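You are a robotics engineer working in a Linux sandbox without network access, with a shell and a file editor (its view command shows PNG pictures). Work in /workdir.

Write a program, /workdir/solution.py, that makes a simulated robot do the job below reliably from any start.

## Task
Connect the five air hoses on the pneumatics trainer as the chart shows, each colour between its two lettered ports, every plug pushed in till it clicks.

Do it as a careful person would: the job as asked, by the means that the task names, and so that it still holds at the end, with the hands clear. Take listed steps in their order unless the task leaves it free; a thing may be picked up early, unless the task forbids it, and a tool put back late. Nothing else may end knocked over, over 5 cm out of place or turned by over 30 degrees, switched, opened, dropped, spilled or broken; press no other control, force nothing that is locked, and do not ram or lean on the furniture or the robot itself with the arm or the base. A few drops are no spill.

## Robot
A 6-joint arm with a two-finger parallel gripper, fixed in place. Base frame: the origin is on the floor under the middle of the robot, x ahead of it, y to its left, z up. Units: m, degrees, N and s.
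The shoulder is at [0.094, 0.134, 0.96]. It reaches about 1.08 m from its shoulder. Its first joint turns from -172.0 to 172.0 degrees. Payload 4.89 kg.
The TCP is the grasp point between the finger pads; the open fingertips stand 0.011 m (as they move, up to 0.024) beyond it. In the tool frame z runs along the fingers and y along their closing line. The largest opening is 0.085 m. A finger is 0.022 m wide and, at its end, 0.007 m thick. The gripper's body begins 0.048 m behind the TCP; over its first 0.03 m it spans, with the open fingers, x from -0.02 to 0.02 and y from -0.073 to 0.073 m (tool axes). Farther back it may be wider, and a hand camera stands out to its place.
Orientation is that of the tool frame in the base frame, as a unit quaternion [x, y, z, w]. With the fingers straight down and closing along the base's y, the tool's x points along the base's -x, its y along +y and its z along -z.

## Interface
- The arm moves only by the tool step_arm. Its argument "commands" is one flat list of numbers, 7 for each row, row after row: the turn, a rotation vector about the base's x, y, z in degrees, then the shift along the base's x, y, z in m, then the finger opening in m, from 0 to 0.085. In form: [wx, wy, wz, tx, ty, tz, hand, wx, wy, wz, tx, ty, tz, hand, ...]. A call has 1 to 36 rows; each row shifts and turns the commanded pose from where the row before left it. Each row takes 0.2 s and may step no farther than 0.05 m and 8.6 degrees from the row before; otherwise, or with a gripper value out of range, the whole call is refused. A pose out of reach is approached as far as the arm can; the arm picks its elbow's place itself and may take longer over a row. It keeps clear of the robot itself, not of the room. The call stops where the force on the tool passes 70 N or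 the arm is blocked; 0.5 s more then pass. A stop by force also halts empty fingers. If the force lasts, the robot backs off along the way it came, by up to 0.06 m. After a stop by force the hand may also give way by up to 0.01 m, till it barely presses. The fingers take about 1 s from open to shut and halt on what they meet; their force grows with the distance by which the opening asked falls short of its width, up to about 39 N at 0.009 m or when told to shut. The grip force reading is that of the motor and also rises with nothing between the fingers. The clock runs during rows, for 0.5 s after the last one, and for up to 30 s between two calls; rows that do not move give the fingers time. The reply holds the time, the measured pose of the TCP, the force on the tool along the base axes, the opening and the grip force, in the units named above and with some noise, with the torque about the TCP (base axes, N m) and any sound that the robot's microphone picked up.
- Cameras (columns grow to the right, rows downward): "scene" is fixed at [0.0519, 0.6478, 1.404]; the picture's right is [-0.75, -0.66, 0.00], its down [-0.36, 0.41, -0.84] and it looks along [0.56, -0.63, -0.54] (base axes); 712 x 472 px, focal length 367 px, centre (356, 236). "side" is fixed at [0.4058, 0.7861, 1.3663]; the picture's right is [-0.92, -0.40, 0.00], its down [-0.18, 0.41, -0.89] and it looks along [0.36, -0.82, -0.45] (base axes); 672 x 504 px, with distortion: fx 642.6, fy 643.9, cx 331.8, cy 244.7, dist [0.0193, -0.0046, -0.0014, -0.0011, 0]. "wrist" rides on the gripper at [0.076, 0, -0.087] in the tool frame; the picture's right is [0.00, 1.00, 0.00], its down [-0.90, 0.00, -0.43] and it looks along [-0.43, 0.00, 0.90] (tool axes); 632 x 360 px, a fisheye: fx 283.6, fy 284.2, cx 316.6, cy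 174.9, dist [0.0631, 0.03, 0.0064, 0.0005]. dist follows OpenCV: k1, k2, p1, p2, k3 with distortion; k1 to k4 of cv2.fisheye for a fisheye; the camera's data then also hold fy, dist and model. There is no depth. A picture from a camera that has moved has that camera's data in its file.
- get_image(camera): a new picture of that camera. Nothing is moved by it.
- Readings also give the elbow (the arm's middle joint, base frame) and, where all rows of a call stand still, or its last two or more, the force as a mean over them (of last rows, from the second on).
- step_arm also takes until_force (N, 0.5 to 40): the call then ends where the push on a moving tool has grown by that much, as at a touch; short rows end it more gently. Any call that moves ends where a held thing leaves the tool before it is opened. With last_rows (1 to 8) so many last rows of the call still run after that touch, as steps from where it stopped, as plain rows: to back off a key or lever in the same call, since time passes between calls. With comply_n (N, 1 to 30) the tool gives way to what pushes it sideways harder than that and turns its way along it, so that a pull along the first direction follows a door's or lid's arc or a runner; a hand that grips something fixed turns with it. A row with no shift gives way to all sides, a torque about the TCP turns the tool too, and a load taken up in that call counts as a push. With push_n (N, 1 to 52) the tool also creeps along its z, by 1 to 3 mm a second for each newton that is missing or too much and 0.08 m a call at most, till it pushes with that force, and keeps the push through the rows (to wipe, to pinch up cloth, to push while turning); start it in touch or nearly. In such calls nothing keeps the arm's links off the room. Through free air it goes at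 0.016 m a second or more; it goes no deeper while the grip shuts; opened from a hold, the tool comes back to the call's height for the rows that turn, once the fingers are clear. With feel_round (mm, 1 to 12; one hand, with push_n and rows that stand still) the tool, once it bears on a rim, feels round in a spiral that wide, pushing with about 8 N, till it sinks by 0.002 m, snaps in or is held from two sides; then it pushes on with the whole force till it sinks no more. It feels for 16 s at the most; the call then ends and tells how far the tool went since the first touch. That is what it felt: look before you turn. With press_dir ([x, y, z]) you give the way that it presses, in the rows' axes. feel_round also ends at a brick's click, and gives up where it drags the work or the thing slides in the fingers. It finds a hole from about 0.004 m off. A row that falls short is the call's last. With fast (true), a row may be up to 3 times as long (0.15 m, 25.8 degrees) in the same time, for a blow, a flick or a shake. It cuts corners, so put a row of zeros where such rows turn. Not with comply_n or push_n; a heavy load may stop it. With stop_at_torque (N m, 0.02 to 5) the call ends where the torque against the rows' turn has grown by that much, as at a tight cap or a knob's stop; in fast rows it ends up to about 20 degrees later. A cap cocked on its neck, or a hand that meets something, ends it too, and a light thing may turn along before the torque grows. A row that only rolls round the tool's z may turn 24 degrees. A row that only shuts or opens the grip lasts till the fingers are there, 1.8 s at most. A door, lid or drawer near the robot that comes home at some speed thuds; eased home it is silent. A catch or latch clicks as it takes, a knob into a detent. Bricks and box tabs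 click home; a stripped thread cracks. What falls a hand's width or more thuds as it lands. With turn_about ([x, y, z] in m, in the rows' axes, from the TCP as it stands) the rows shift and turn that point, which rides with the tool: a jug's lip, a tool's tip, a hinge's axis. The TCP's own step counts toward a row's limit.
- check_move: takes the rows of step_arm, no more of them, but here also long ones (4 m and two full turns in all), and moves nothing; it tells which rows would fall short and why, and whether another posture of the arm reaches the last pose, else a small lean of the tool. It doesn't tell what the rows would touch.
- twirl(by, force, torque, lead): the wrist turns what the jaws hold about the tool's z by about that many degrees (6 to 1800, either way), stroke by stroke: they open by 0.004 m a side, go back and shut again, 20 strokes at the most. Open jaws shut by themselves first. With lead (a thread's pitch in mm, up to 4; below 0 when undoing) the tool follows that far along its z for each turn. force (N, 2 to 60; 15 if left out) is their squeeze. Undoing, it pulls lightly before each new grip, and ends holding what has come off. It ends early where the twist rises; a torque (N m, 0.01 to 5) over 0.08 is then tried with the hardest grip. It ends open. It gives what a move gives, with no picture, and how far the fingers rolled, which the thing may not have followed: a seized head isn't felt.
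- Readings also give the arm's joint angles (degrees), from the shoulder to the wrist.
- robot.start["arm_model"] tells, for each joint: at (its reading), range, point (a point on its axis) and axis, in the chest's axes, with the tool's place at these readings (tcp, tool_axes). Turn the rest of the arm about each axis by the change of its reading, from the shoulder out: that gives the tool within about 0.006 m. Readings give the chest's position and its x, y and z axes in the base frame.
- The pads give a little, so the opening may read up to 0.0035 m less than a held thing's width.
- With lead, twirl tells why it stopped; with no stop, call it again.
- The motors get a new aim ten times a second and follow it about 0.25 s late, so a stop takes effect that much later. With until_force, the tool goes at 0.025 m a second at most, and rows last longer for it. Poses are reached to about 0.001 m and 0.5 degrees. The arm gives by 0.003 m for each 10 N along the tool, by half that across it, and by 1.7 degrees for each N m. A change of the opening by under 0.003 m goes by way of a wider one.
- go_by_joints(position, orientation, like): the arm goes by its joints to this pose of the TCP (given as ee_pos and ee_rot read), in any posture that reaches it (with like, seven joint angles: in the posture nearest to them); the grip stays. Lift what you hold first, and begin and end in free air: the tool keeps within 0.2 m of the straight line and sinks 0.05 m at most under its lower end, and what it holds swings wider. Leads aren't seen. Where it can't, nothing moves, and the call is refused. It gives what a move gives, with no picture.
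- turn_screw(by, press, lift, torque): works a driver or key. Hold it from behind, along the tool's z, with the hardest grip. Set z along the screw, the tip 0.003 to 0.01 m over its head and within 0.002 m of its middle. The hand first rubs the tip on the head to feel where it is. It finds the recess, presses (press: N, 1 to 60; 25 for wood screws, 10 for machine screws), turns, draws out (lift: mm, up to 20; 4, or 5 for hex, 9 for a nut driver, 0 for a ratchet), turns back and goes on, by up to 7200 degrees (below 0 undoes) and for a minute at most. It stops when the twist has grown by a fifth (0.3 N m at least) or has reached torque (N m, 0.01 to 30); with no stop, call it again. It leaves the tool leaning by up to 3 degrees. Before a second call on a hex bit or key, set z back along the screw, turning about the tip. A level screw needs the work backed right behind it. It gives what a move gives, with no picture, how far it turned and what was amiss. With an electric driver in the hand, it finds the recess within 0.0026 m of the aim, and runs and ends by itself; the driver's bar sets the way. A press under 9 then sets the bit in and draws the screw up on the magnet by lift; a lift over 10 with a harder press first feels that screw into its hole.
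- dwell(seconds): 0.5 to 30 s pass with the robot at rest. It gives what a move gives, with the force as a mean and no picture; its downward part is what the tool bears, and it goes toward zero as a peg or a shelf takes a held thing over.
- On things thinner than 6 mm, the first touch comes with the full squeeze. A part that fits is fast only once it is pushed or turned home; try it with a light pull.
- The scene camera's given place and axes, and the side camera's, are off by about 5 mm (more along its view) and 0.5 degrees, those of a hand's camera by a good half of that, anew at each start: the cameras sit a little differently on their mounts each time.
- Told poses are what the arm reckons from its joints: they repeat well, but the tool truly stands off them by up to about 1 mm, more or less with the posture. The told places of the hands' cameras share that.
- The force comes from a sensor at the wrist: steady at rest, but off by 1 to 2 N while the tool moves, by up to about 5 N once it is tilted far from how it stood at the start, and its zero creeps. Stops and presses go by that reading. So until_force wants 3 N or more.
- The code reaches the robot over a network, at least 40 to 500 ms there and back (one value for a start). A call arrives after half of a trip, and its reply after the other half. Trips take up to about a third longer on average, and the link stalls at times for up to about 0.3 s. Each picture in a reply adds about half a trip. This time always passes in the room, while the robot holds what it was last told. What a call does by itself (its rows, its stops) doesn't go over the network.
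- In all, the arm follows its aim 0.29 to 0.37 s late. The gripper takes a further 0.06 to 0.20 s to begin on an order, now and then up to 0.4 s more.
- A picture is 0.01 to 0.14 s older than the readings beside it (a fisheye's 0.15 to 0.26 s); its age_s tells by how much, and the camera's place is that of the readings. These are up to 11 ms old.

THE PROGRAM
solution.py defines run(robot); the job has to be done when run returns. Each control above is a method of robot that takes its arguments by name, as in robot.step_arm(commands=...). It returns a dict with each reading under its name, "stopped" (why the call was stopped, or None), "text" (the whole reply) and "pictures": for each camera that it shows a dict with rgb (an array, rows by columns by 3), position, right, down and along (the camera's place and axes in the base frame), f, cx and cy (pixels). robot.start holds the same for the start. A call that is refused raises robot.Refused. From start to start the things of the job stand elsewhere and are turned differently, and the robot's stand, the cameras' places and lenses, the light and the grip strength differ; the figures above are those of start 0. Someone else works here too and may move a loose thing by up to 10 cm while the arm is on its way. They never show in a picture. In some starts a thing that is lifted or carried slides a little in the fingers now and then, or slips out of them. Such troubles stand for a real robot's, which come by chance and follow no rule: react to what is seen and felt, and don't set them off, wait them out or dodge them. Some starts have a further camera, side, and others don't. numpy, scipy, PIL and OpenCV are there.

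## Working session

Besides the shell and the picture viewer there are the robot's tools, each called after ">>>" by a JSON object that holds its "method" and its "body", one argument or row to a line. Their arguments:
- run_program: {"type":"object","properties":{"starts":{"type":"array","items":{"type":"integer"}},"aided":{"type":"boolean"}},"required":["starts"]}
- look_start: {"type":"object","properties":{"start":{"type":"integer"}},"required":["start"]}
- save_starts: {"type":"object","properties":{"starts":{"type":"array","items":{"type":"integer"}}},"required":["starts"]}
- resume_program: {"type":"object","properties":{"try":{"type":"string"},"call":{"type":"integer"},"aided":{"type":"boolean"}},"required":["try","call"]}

Start 0 reads:
time_s: 0.0
ee_pos: [0.5605, 0.0116, 1.1017]
ee_rot: [0.0, 1.0, 0.0, 0.0]
wrist_force: [0.0, 0.0, 0.0]
wrist_torque: [0.0, 0.0, 0.0]
width: 0.0851
gripper_force: 0.0
joint angles: [-14.2, -1.0, 0.0, 97.0, 96.0, 90.0, -14.2]
elbow: [0.054, 0.009, 1.3849]
chest position: [-0.0, 0.0001, 0.96]
chest axes: [[1.0, 0.0, 0.0], [0.0, 1.0, 0.0], [0.0, 0.0, 1.0]]
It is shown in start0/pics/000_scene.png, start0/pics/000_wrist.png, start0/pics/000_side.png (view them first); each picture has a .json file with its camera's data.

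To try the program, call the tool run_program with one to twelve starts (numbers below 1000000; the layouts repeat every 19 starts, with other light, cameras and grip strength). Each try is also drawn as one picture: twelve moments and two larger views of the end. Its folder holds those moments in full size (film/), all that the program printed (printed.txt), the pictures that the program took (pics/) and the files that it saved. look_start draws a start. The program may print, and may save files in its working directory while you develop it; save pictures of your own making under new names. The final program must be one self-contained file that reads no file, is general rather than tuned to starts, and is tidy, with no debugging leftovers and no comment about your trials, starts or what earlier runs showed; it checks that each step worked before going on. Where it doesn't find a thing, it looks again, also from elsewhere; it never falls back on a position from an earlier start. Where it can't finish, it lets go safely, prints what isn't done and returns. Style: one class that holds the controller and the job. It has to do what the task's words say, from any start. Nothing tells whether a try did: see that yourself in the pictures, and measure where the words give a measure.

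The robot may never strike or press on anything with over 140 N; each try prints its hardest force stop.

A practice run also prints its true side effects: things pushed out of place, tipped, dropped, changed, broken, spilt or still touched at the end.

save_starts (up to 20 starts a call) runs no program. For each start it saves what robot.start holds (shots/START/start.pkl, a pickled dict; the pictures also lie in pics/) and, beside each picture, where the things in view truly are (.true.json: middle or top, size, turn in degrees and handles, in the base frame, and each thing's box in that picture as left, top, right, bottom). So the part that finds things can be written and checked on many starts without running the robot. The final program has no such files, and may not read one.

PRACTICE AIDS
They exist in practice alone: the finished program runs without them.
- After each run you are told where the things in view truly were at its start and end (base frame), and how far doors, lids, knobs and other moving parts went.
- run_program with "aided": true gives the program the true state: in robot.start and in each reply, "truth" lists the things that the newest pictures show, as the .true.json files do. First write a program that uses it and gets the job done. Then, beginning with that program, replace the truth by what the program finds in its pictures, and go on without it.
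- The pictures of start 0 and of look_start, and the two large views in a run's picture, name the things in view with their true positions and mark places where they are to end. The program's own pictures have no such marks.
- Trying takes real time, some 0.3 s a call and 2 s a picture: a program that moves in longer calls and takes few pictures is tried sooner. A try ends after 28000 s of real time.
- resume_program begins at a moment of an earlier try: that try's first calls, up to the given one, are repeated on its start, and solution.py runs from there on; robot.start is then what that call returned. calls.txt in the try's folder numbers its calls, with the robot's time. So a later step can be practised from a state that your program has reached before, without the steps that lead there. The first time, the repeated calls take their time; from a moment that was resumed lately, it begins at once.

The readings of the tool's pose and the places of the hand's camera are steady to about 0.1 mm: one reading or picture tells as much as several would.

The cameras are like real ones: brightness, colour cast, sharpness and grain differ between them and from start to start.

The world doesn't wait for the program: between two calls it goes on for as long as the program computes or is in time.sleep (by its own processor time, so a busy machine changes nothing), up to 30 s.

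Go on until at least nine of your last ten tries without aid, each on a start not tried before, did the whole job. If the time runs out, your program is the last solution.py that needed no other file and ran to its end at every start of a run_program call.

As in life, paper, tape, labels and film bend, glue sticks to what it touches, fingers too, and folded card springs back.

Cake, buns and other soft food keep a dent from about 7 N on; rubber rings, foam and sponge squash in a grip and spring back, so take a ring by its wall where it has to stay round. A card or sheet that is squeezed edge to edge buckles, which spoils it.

```bash
cd /workdir; ls -laR . | head -50; cat start0/pics/*.json; nproc; free -g; python3 -V; pip list 2>/dev/null
```

```text
.:
total 16
drwxr-xr-x  4 agent agent 4096 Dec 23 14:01 .
drwxr-xr-x 22 root  root  4096 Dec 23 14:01 ..
drwxr-xr-x  2 agent agent 4096 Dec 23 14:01 pics
drwxr-xr-x  3 agent agent 4096 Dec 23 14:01 start0

./pics:
total 8
drwxr-xr-x 2 agent agent 4096 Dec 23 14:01 .
drwxr-xr-x 4 agent agent 4096 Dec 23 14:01 ..

./start0:
total 12
drwxr-xr-x 3 agent agent 4096 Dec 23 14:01 .
drwxr-xr-x 4 agent agent 4096 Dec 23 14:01 ..
drwxr-xr-x 2 agent agent 4096 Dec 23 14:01 pics

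./start0/pics:
total 1384
drwxr-xr-x 2 agent agent   4096 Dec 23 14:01 .
drwxr-xr-x 3 agent agent   4096 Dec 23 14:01 ..
-rw-r--r-- 1 agent agent    197 Jan  1  1970 000_scene.json
-rw-r--r-- 1 agent agent 569079 Jan  1  1970 000_scene.png
-rw-r--r-- 1 agent agent    278 Jan  1  1970 000_side.json
-rw-r--r-- 1 agent agent 517704 Jan  1  1970 000_side.png
-rw-r--r-- 1 agent agent    269 Jan  1  1970 000_wrist.json
-rw-r--r-- 1 agent agent 303124 Jan  1  1970 000_wrist.png
{"position": [0.0519, 0.6478, 1.404], "right": [-0.7469, -0.6649, 0.0], "down": [-0.3616, 0.4062, -0.8392], "along": [0.558, -0.6268, -0.5438], "f": 367.3, "cx": 356.0, "cy": 236.0, "age_s": 0.027}{"position": [0.4058, 0.7861, 1.3663], "right": [-0.9156, -0.4021, 0.0], "down": [-0.1818, 0.4139, -0.892], "along": [0.3587, -0.8167, -0.4521], "f": 642.6, "cx": 331.8, "cy": 244.7, "fy": 643.9, "dist": [0.0193, -0.0046, -0.0014, -0.0011, 0], "model": "radial", "age_s": 0.018}{"position": [0.4841, 0.0115, 1.1887], "right": [0.0001, 1.0, -0.0008], "down": [0.9028, 0.0003, 0.4302], "along": [0.4302, -0.0008, -0.9028], "f": 283.6, "cx": 316.6, "cy": 174.9, "fy": 284.2, "dist": [0.0631, 0.03, 0.0064, 0.0005], "model": "fisheye", "age_s": 0.211}2
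               total        used        free      shared  buff/cache   available
Mem:               3           0           3           0           0           3
Swap:              0           0           0
Python 3.13.15
```

View /workdir/start0/pics/000_scene.png

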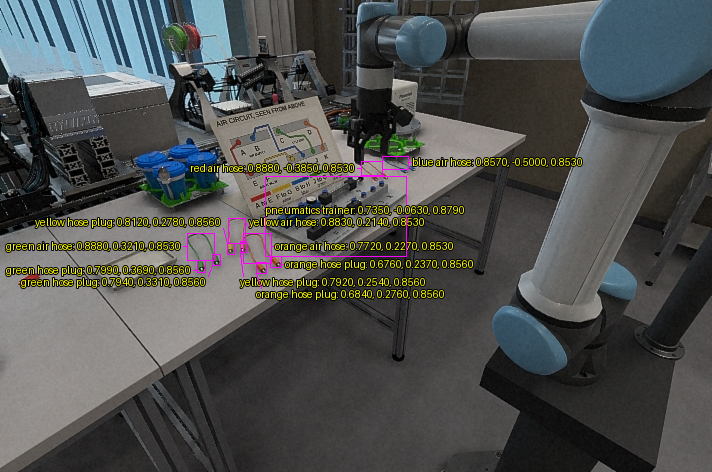

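View /workdir/start0/pics/000_wrist.png

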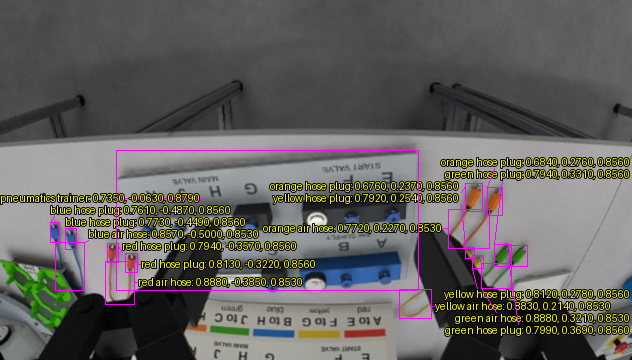

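View /workdir/start0/pics/000_side.png

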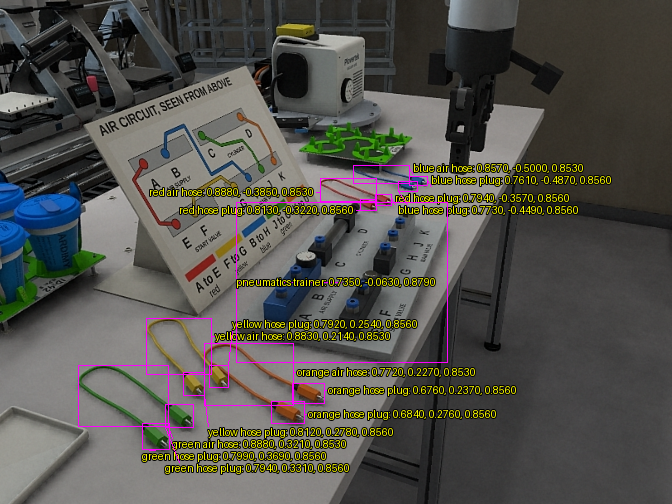

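>>> {"method": "save_starts", "body": {
  "starts": [0,1,2,3,4,5,6,7,8,9,10,11,12,13,14,15,16,17,18,19]
}}

```text
shots/0: start.pkl, pics/000_scene.true.json, pics/000_wrist.true.json, pics/000_side.true.json
shots/1: start.pkl, pics/000_scene.true.json, pics/000_wrist.true.json, pics/000_side.true.json
shots/2: start.pkl, pics/000_scene.true.json, pics/000_wrist.true.json, pics/000_side.true.json
shots/3: start.pkl, pics/000_scene.true.json, pics/000_wrist.true.json, pics/000_side.true.json
shots/4: start.pkl, pics/000_scene.true.json, pics/000_wrist.true.json, pics/000_side.true.json
shots/5: start.pkl, pics/000_scene.true.json, pics/000_wrist.true.json, pics/000_side.true.json
shots/6: start.pkl, pics/000_scene.true.json, pics/000_wrist.true.json, pics/000_side.true.json
shots/7: start.pkl, pics/000_scene.true.json, pics/000_wrist.true.json, pics/000_side.true.json
shots/8: start.pkl, pics/000_scene.true.json, pics/000_wrist.true.json, pics/000_side.true.json
shots/9: start.pkl, pics/000_scene.true.json, pics/000_wrist.true.json, pics/000_side.true.json
shots/10: start.pkl, pics/000_scene.true.json, pics/000_wrist.true.json, pics/000_side.true.json
shots/11: start.pkl, pics/000_scene.true.json, pics/000_wrist.true.json, pics/000_side.true.json
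shots/12: start.pkl, pics/000_scene.true.json, pics/000_wrist.true.json, pics/000_side.true.json
shots/13: start.pkl, pics/000_scene.true.json, pics/000_wrist.true.json, pics/000_side.true.json
shots/14: start.pkl, pics/000_scene.true.json, pics/000_wrist.true.json, pics/000_side.true.json
shots/15: start.pkl, pics/000_scene.true.json, pics/000_wrist.true.json, pics/000_side.true.json
shots/16: start.pkl, pics/000_scene.true.json, pics/000_wrist.true.json, pics/000_side.true.json
shots/17: start.pkl, pics/000_scene.true.json, pics/000_wrist.true.json, pics/000_side.true.json
shots/18: start.pkl, pics/000_scene.true.json, pics/000_wrist.true.json, pics/000_side.true.json
shots/19: start.pkl, pics/000_scene.true.json, pics/000_wrist.true.json, pics/000_side.true.json
```

```bash
cd /workdir; ls shots/0 shots/0/pics; cat shots/0/pics/000_side.true.json; echo; python3 -c "
import pickle
s=pickle.load(open('shots/0/start.pkl','rb'))
for k,v in s.items():
    if k!='pictures': print(k,v)
for k,v in s['pictures'].items(): print(k,{a:b for a,b in v.items() if a!='rgb'})
import cv2,scipy,numpy,PIL
print(cv2.__version__,scipy.__version__,numpy.__version__,PIL.__version__)
"; python3 -c "import torch" ; python3 -c "import matplotlib"; python3 -c "import sklearn"; which gcc g++; fc-list | head
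```

```text
shots/0:
pics
start.pkl

shots/0/pics:
000_scene.json
000_scene.png
000_scene.true.json
000_side.json
000_side.png
000_side.true.json
000_wrist.json
000_wrist.png
000_wrist.true.json
{"time_s": 0.0, "things": [{"name": "red air hose", "centre": [0.888, -0.385, 0.853], "corners": [[0.952, -0.4, 0.852], [0.831, -0.332, 0.857], [0.812, -0.367, 0.856], [0.94, -0.427, 0.852]], "top_z": 0.857, "box": [320, 178, 376, 201]}, {"name": "red hose plug", "centre": [0.813, -0.322, 0.856], "size": [0.013, 0.015, 0.046], "yaw": -16.0, "tilt": 90, "foot_top_z": [0.85, 0.863], "box": [360, 199, 376, 210]}, {"name": "red hose plug", "centre": [0.794, -0.357, 0.856], "size": [0.013, 0.015, 0.046], "yaw": 130.0, "tilt": 90, "foot_top_z": [0.85, 0.863], "box": [375, 194, 391, 205]}, {"name": "yellow air hose", "centre": [0.883, 0.214, 0.853], "corners": [[0.945, 0.192, 0.852], [0.83, 0.268, 0.856], [0.81, 0.243, 0.856], [0.925, 0.167, 0.852]], "top_z": 0.857, "box": [146, 318, 211, 374]}, {"name": "yellow hose plug", "centre": [0.812, 0.278, 0.856], "size": [0.013, 0.015, 0.046], "yaw": 147.0, "tilt": 90, "foot_top_z": [0.85, 0.863], "box": [183, 372, 204, 395]}, {"name": "yellow hose plug", "centre": [0.792, 0.254, 0.856], "size": [0.013, 0.015, 0.046], "yaw": 133.0, "tilt": 90, "foot_top_z": [0.85, 0.863], "box": [209, 365, 228, 387]}, {"name": "blue air hose", "centre": [0.857, -0.5, 0.853], "corners": [[0.918, -0.507, 0.852], [0.792, -0.455, 0.856], [0.78, -0.495, 0.856], [0.905, -0.535, 0.852]], "top_z": 0.857, "box": [353, 165, 409, 183]}, {"name": "blue hose plug", "centre": [0.773, -0.449, 0.856], "size": [0.013, 0.015, 0.046], "yaw": 123.0, "tilt": 90, "foot_top_z": [0.85, 0.863], "box": [398, 181, 417, 191]}, {"name": "blue hose plug", "centre": [0.761, -0.487, 0.856],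 "size": [0.013, 0.015, 0.046], "yaw": 176.0, "tilt": 90, "foot_top_z": [0.85, 0.863], "box": [409, 176, 427, 185]}, {"name": "green air hose", "centre": [0.888, 0.321, 0.853], "corners": [[0.95, 0.321, 0.852], [0.819, 0.361, 0.856], [0.814, 0.325, 0.856], [0.94, 0.291, 0.852]], "top_z": 0.857, "box": [78, 365, 168, 426]}, {"name": "green hose plug", "centre": [0.799, 0.369, 0.856], "size": [0.013, 0.015, 0.046], "yaw": 165.0, "tilt": 90, "foot_top_z": [0.85, 0.863], "box": [142, 423, 169, 449]}, {"name": "green hose plug", "centre": [0.794, 0.331, 0.856], "size": [0.013, 0.015, 0.046], "yaw": 101.0, "tilt": 90, "foot_top_z": [0.85, 0.863], "box": [165, 404, 193, 427]}, {"name": "orange air hose", "centre": [0.772, 0.227, 0.853], "corners": [[0.836, 0.217, 0.852], [0.705, 0.272, 0.856], [0.697, 0.232, 0.856], [0.822, 0.188, 0.852]], "top_z": 0.857, "box": [204, 343, 293, 405]}, {"name": "orange hose plug", "centre": [0.684, 0.276, 0.856], "size": [0.013, 0.015, 0.046], "yaw": 131.0, "tilt": 90, "foot_top_z": [0.85, 0.863], "box": [271, 401, 304, 423]}, {"name": "orange hose plug", "centre": [0.676, 0.237, 0.856], "size": [0.013, 0.015, 0.046], "yaw": 173.0, "tilt": 90, "foot_top_z": [0.85, 0.863], "box": [292, 383, 324, 403]}, {"name": "pneumatics trainer", "centre": [0.735, -0.063, 0.879], "size": [0.42, 0.22, 0.058], "yaw": -85.0, "tilt": 0, "foot_top_z": [0.85, 0.908], "box": [236, 202, 447, 362]}]}
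stopped None
text time_s: 0.0
ee_pos: [0.5605, 0.0116, 1.1017]
ee_rot: [0.0, 1.0, 0.0, 0.0]
wrist_force: [0.0, 0.0, 0.0]
wrist_torque: [0.0, 0.0, 0.0]
width: 0.0851
gripper_force: 0.0
joint angles: [-14.2, -1.0, 0.0, 97.0, 96.0, 90.0, -14.2]
elbow: [0.054, 0.009, 1.3849]
chest position: [-0.0, 0.0001, 0.96]
chest axes: [[1.0, 0.0, 0.0], [0.0, 1.0, 0.0], [0.0, 0.0, 1.0]]
time_s 0.0
ee_pos [0.5605, 0.0116, 1.1017]
ee_rot [0.0, 1.0, 0.0, 0.0]
wrist_force [0.0, 0.0, 0.0]
wrist_torque [0.0, 0.0, 0.0]
width 0.0851
gripper_force 0.0
joint angles [-14.2, -1.0, 0.0, 97.0, 96.0, 90.0, -14.2]
elbow [0.054, 0.009, 1.3849]
chest position [-0.0, 0.0001, 0.96]
chest axes [[1.0, 0.0, 0.0], [0.0, 1.0, 0.0], [0.0, 0.0, 1.0]]
arm_model {'at': [-14.21, -1.0, 0.0, 97.03, 96.0, 89.98, -14.23], 'range': [[-170.0, 170.0], [-95.0, 112.0], [0.0, 0.0], [2.0, 164.0], [-66.0, 273.0], [-170.0, 170.0], [-175.0, 175.0]], 'point': [[0.06, 0.0, 0.0], [0.0939, 0.1338, 0.0], [0.0939, 0.1338, 0.0], [0.0545, 0.0086, 0.4249], [0.4324, -0.0871, 0.3838], [0.4636, 0.036, 0.3838], [0.5605, 0.0115, 0.2837]], 'axis': [[0.0, 0.0, 1.0], [0.2455, 0.9694, 0.0], [0.0, 0.0, 0.0], [0.2455, 0.9694, 0.0], [-0.2455, -0.9694, 0.0], [-0.9694, 0.2455, 0.0005], [-0.0004, 0.0004, -1.0]], 'slides': [False, False, False, False, False, False, False], 'tcp': [0.5604, 0.0116, 0.1417], 'tool_axes': [[-1.0, -0.0004, 0.0004], [-0.0004, 1.0, 0.0004], [-0.0004, 0.0004, -1.0]]}
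scene {'position': array([0.0519, 0.6478, 1.404 ]), 'right': array([-0.7469, -0.6649,  0.    ]), 'down': array([-0.3616,  0.4062, -0.8392]), 'along': array([ 0.558 , -0.6268, -0.5438]), 'f': 367.3, 'cx': 356.0, 'cy': 236.0, 'age_s': 0.027}
wrist {'position': array([0.4841, 0.0115, 1.1887]), 'right': array([ 1.e-04,  1.e+00, -8.e-04]), 'down': array([9.028e-01, 3.000e-04, 4.302e-01]), 'along': array([ 4.302e-01, -8.000e-04, -9.028e-01]), 'f': 283.6, 'cx': 316.6, 'cy': 174.9, 'fy': 284.2, 'dist': array([0.0631, 0.03  , 0.0064, 0.0005]), 'model': 'fisheye', 'age_s': 0.211}
side {'position': array([0.4058, 0.7861, 1.3663]), 'right': array([-0.9156, -0.4021,  0.    ]), 'down': array([-0.1818,  0.4139, -0.892 ]), 'along': array([ 0.3587, -0.8167, -0.4521]), 'f': 642.6, 'cx': 331.8, 'cy': 244.7, 'fy': 643.9, 'dist': array([ 0.0193, -0.0046, -0.0014, -0.0011,  0.    ]), 'model': 'radial', 'age_s': 0.018}
4.12.0 1.16.1 2.3.5 12.3.0Traceback (most recent call last):
  File "<string>", line 1, in <module>
    import torch
ModuleNotFoundError: No module named 'torch'
Traceback (most recent call last):
  File "<string>", line 1, in <module>
    import matplotlib
ModuleNotFoundError: No module named 'matplotlib'
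Traceback (most recent call last):
  File "<string>", line 1, in <module>
    import sklearn
ModuleNotFoundError: No module named 'sklearn'
which: no gcc in (/usr/local/sbin:/usr/local/bin:/usr/sbin:/usr/bin:/sbin:/bin)
which: no g++ in (/usr/local/sbin:/usr/local/bin:/usr/sbin:/usr/bin:/sbin:/bin)
bash: fc-list: command not found
```

```bash
cd /workdir; mkdir -p v; python3 -c "
import cv2,numpy as np
for cam in ['side','wrist','scene']:
  for j in range(0,20,6):
    ims=[cv2.resize(cv2.imread(f'shots/{i%20}/pics/000_{cam}.png'),(672,504) if cam!='wrist' else (672,383)) for i in range(j,j+6)]
    cv2.imwrite(f'v/{cam}{j}.png',np.vstack([np.hstack(ims[:3]),np.hstack(ims[3:])]))
"
```

```text
(no output)
```

View /workdir/v/side0.png

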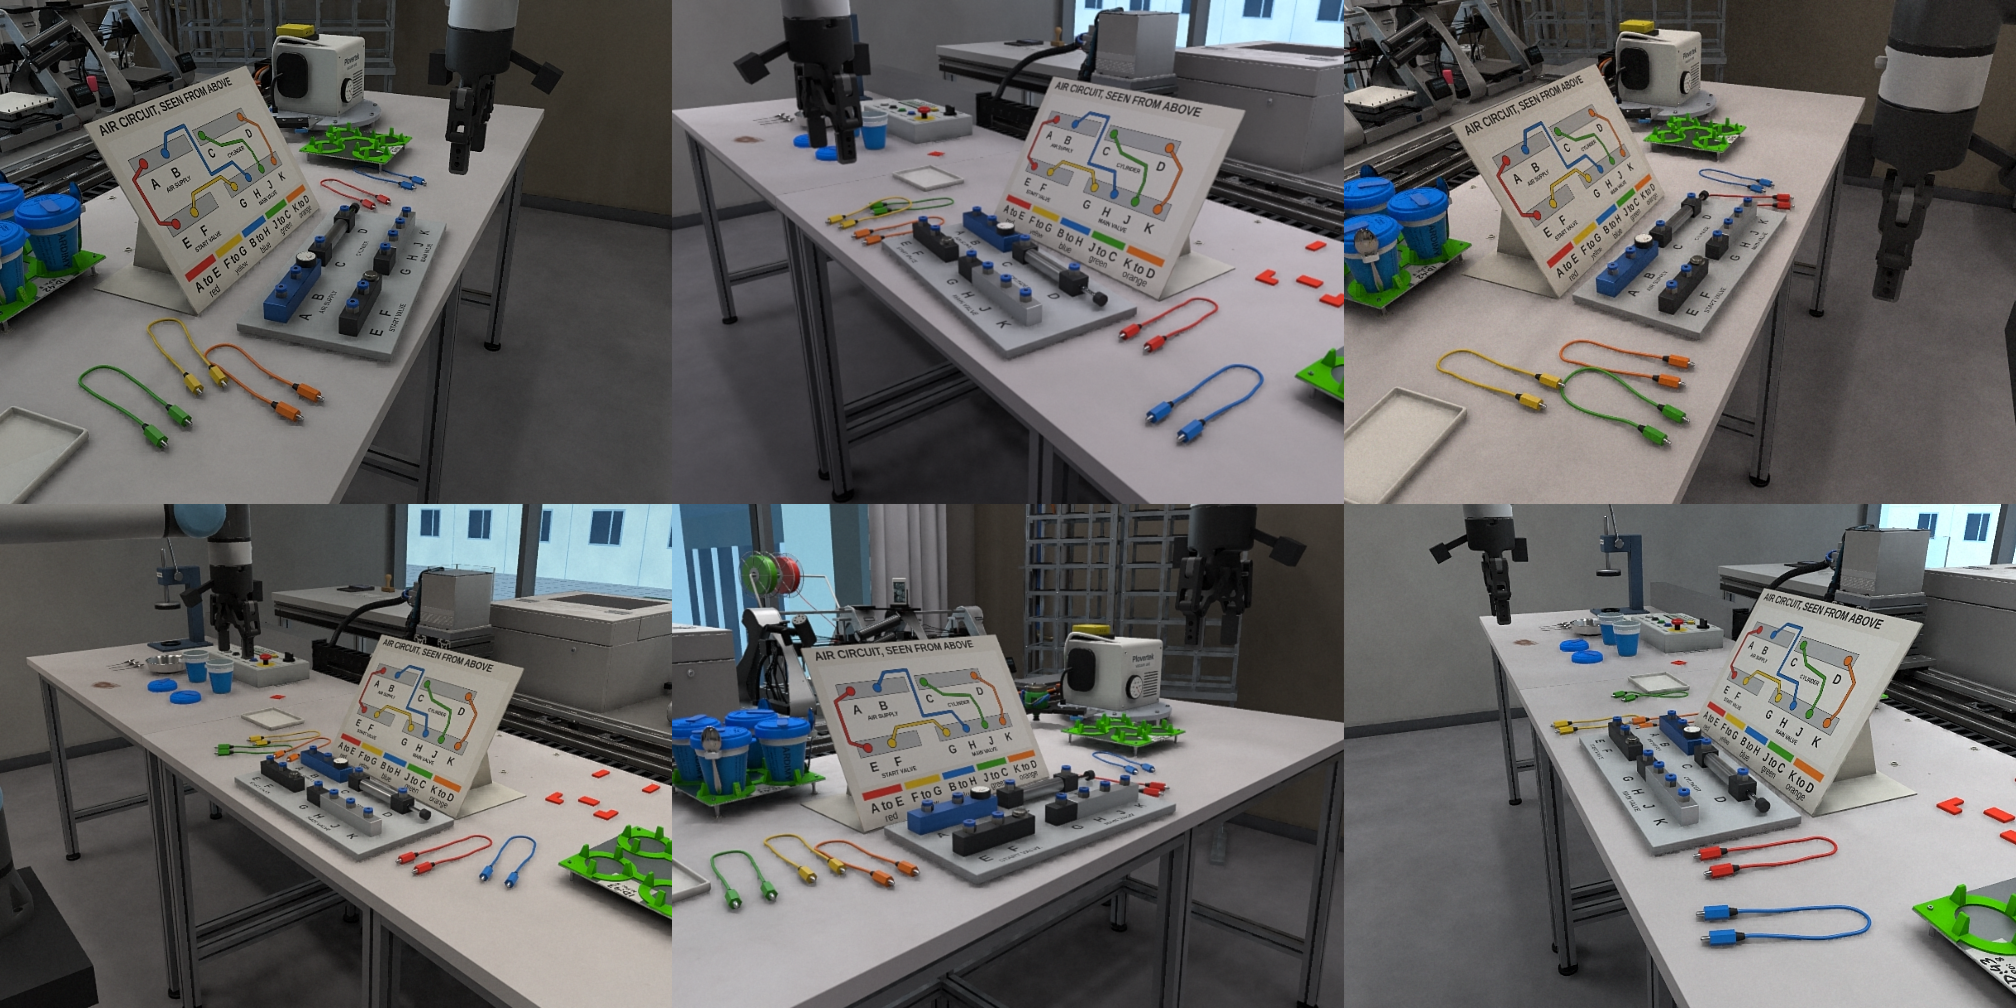

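View /workdir/v/wrist0.png

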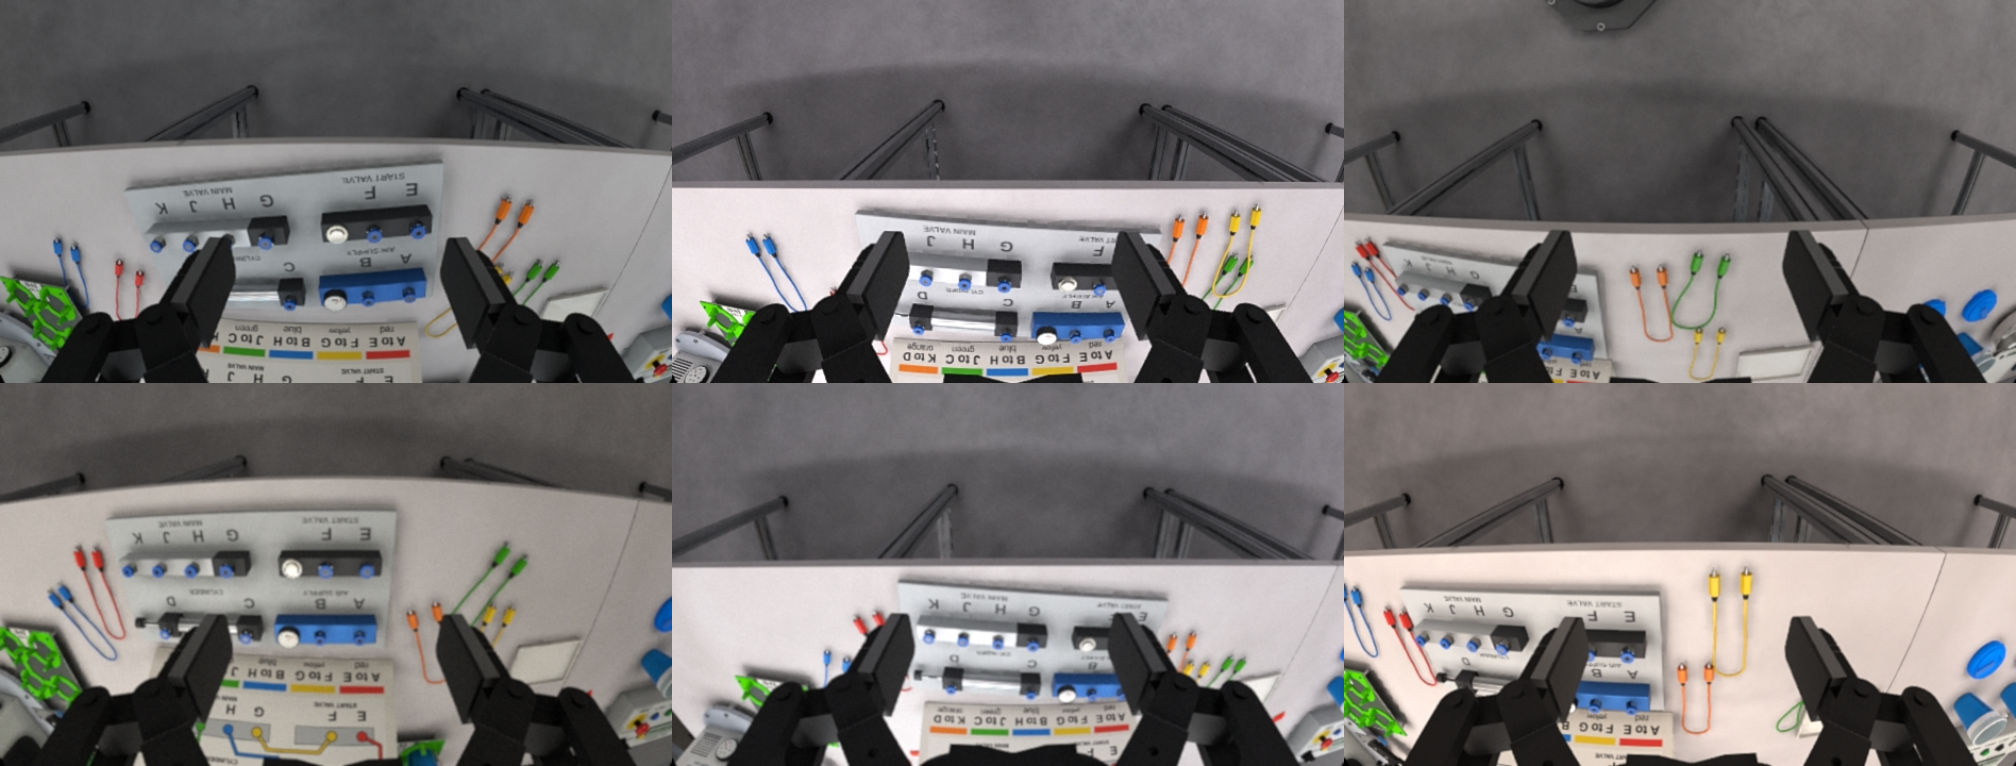

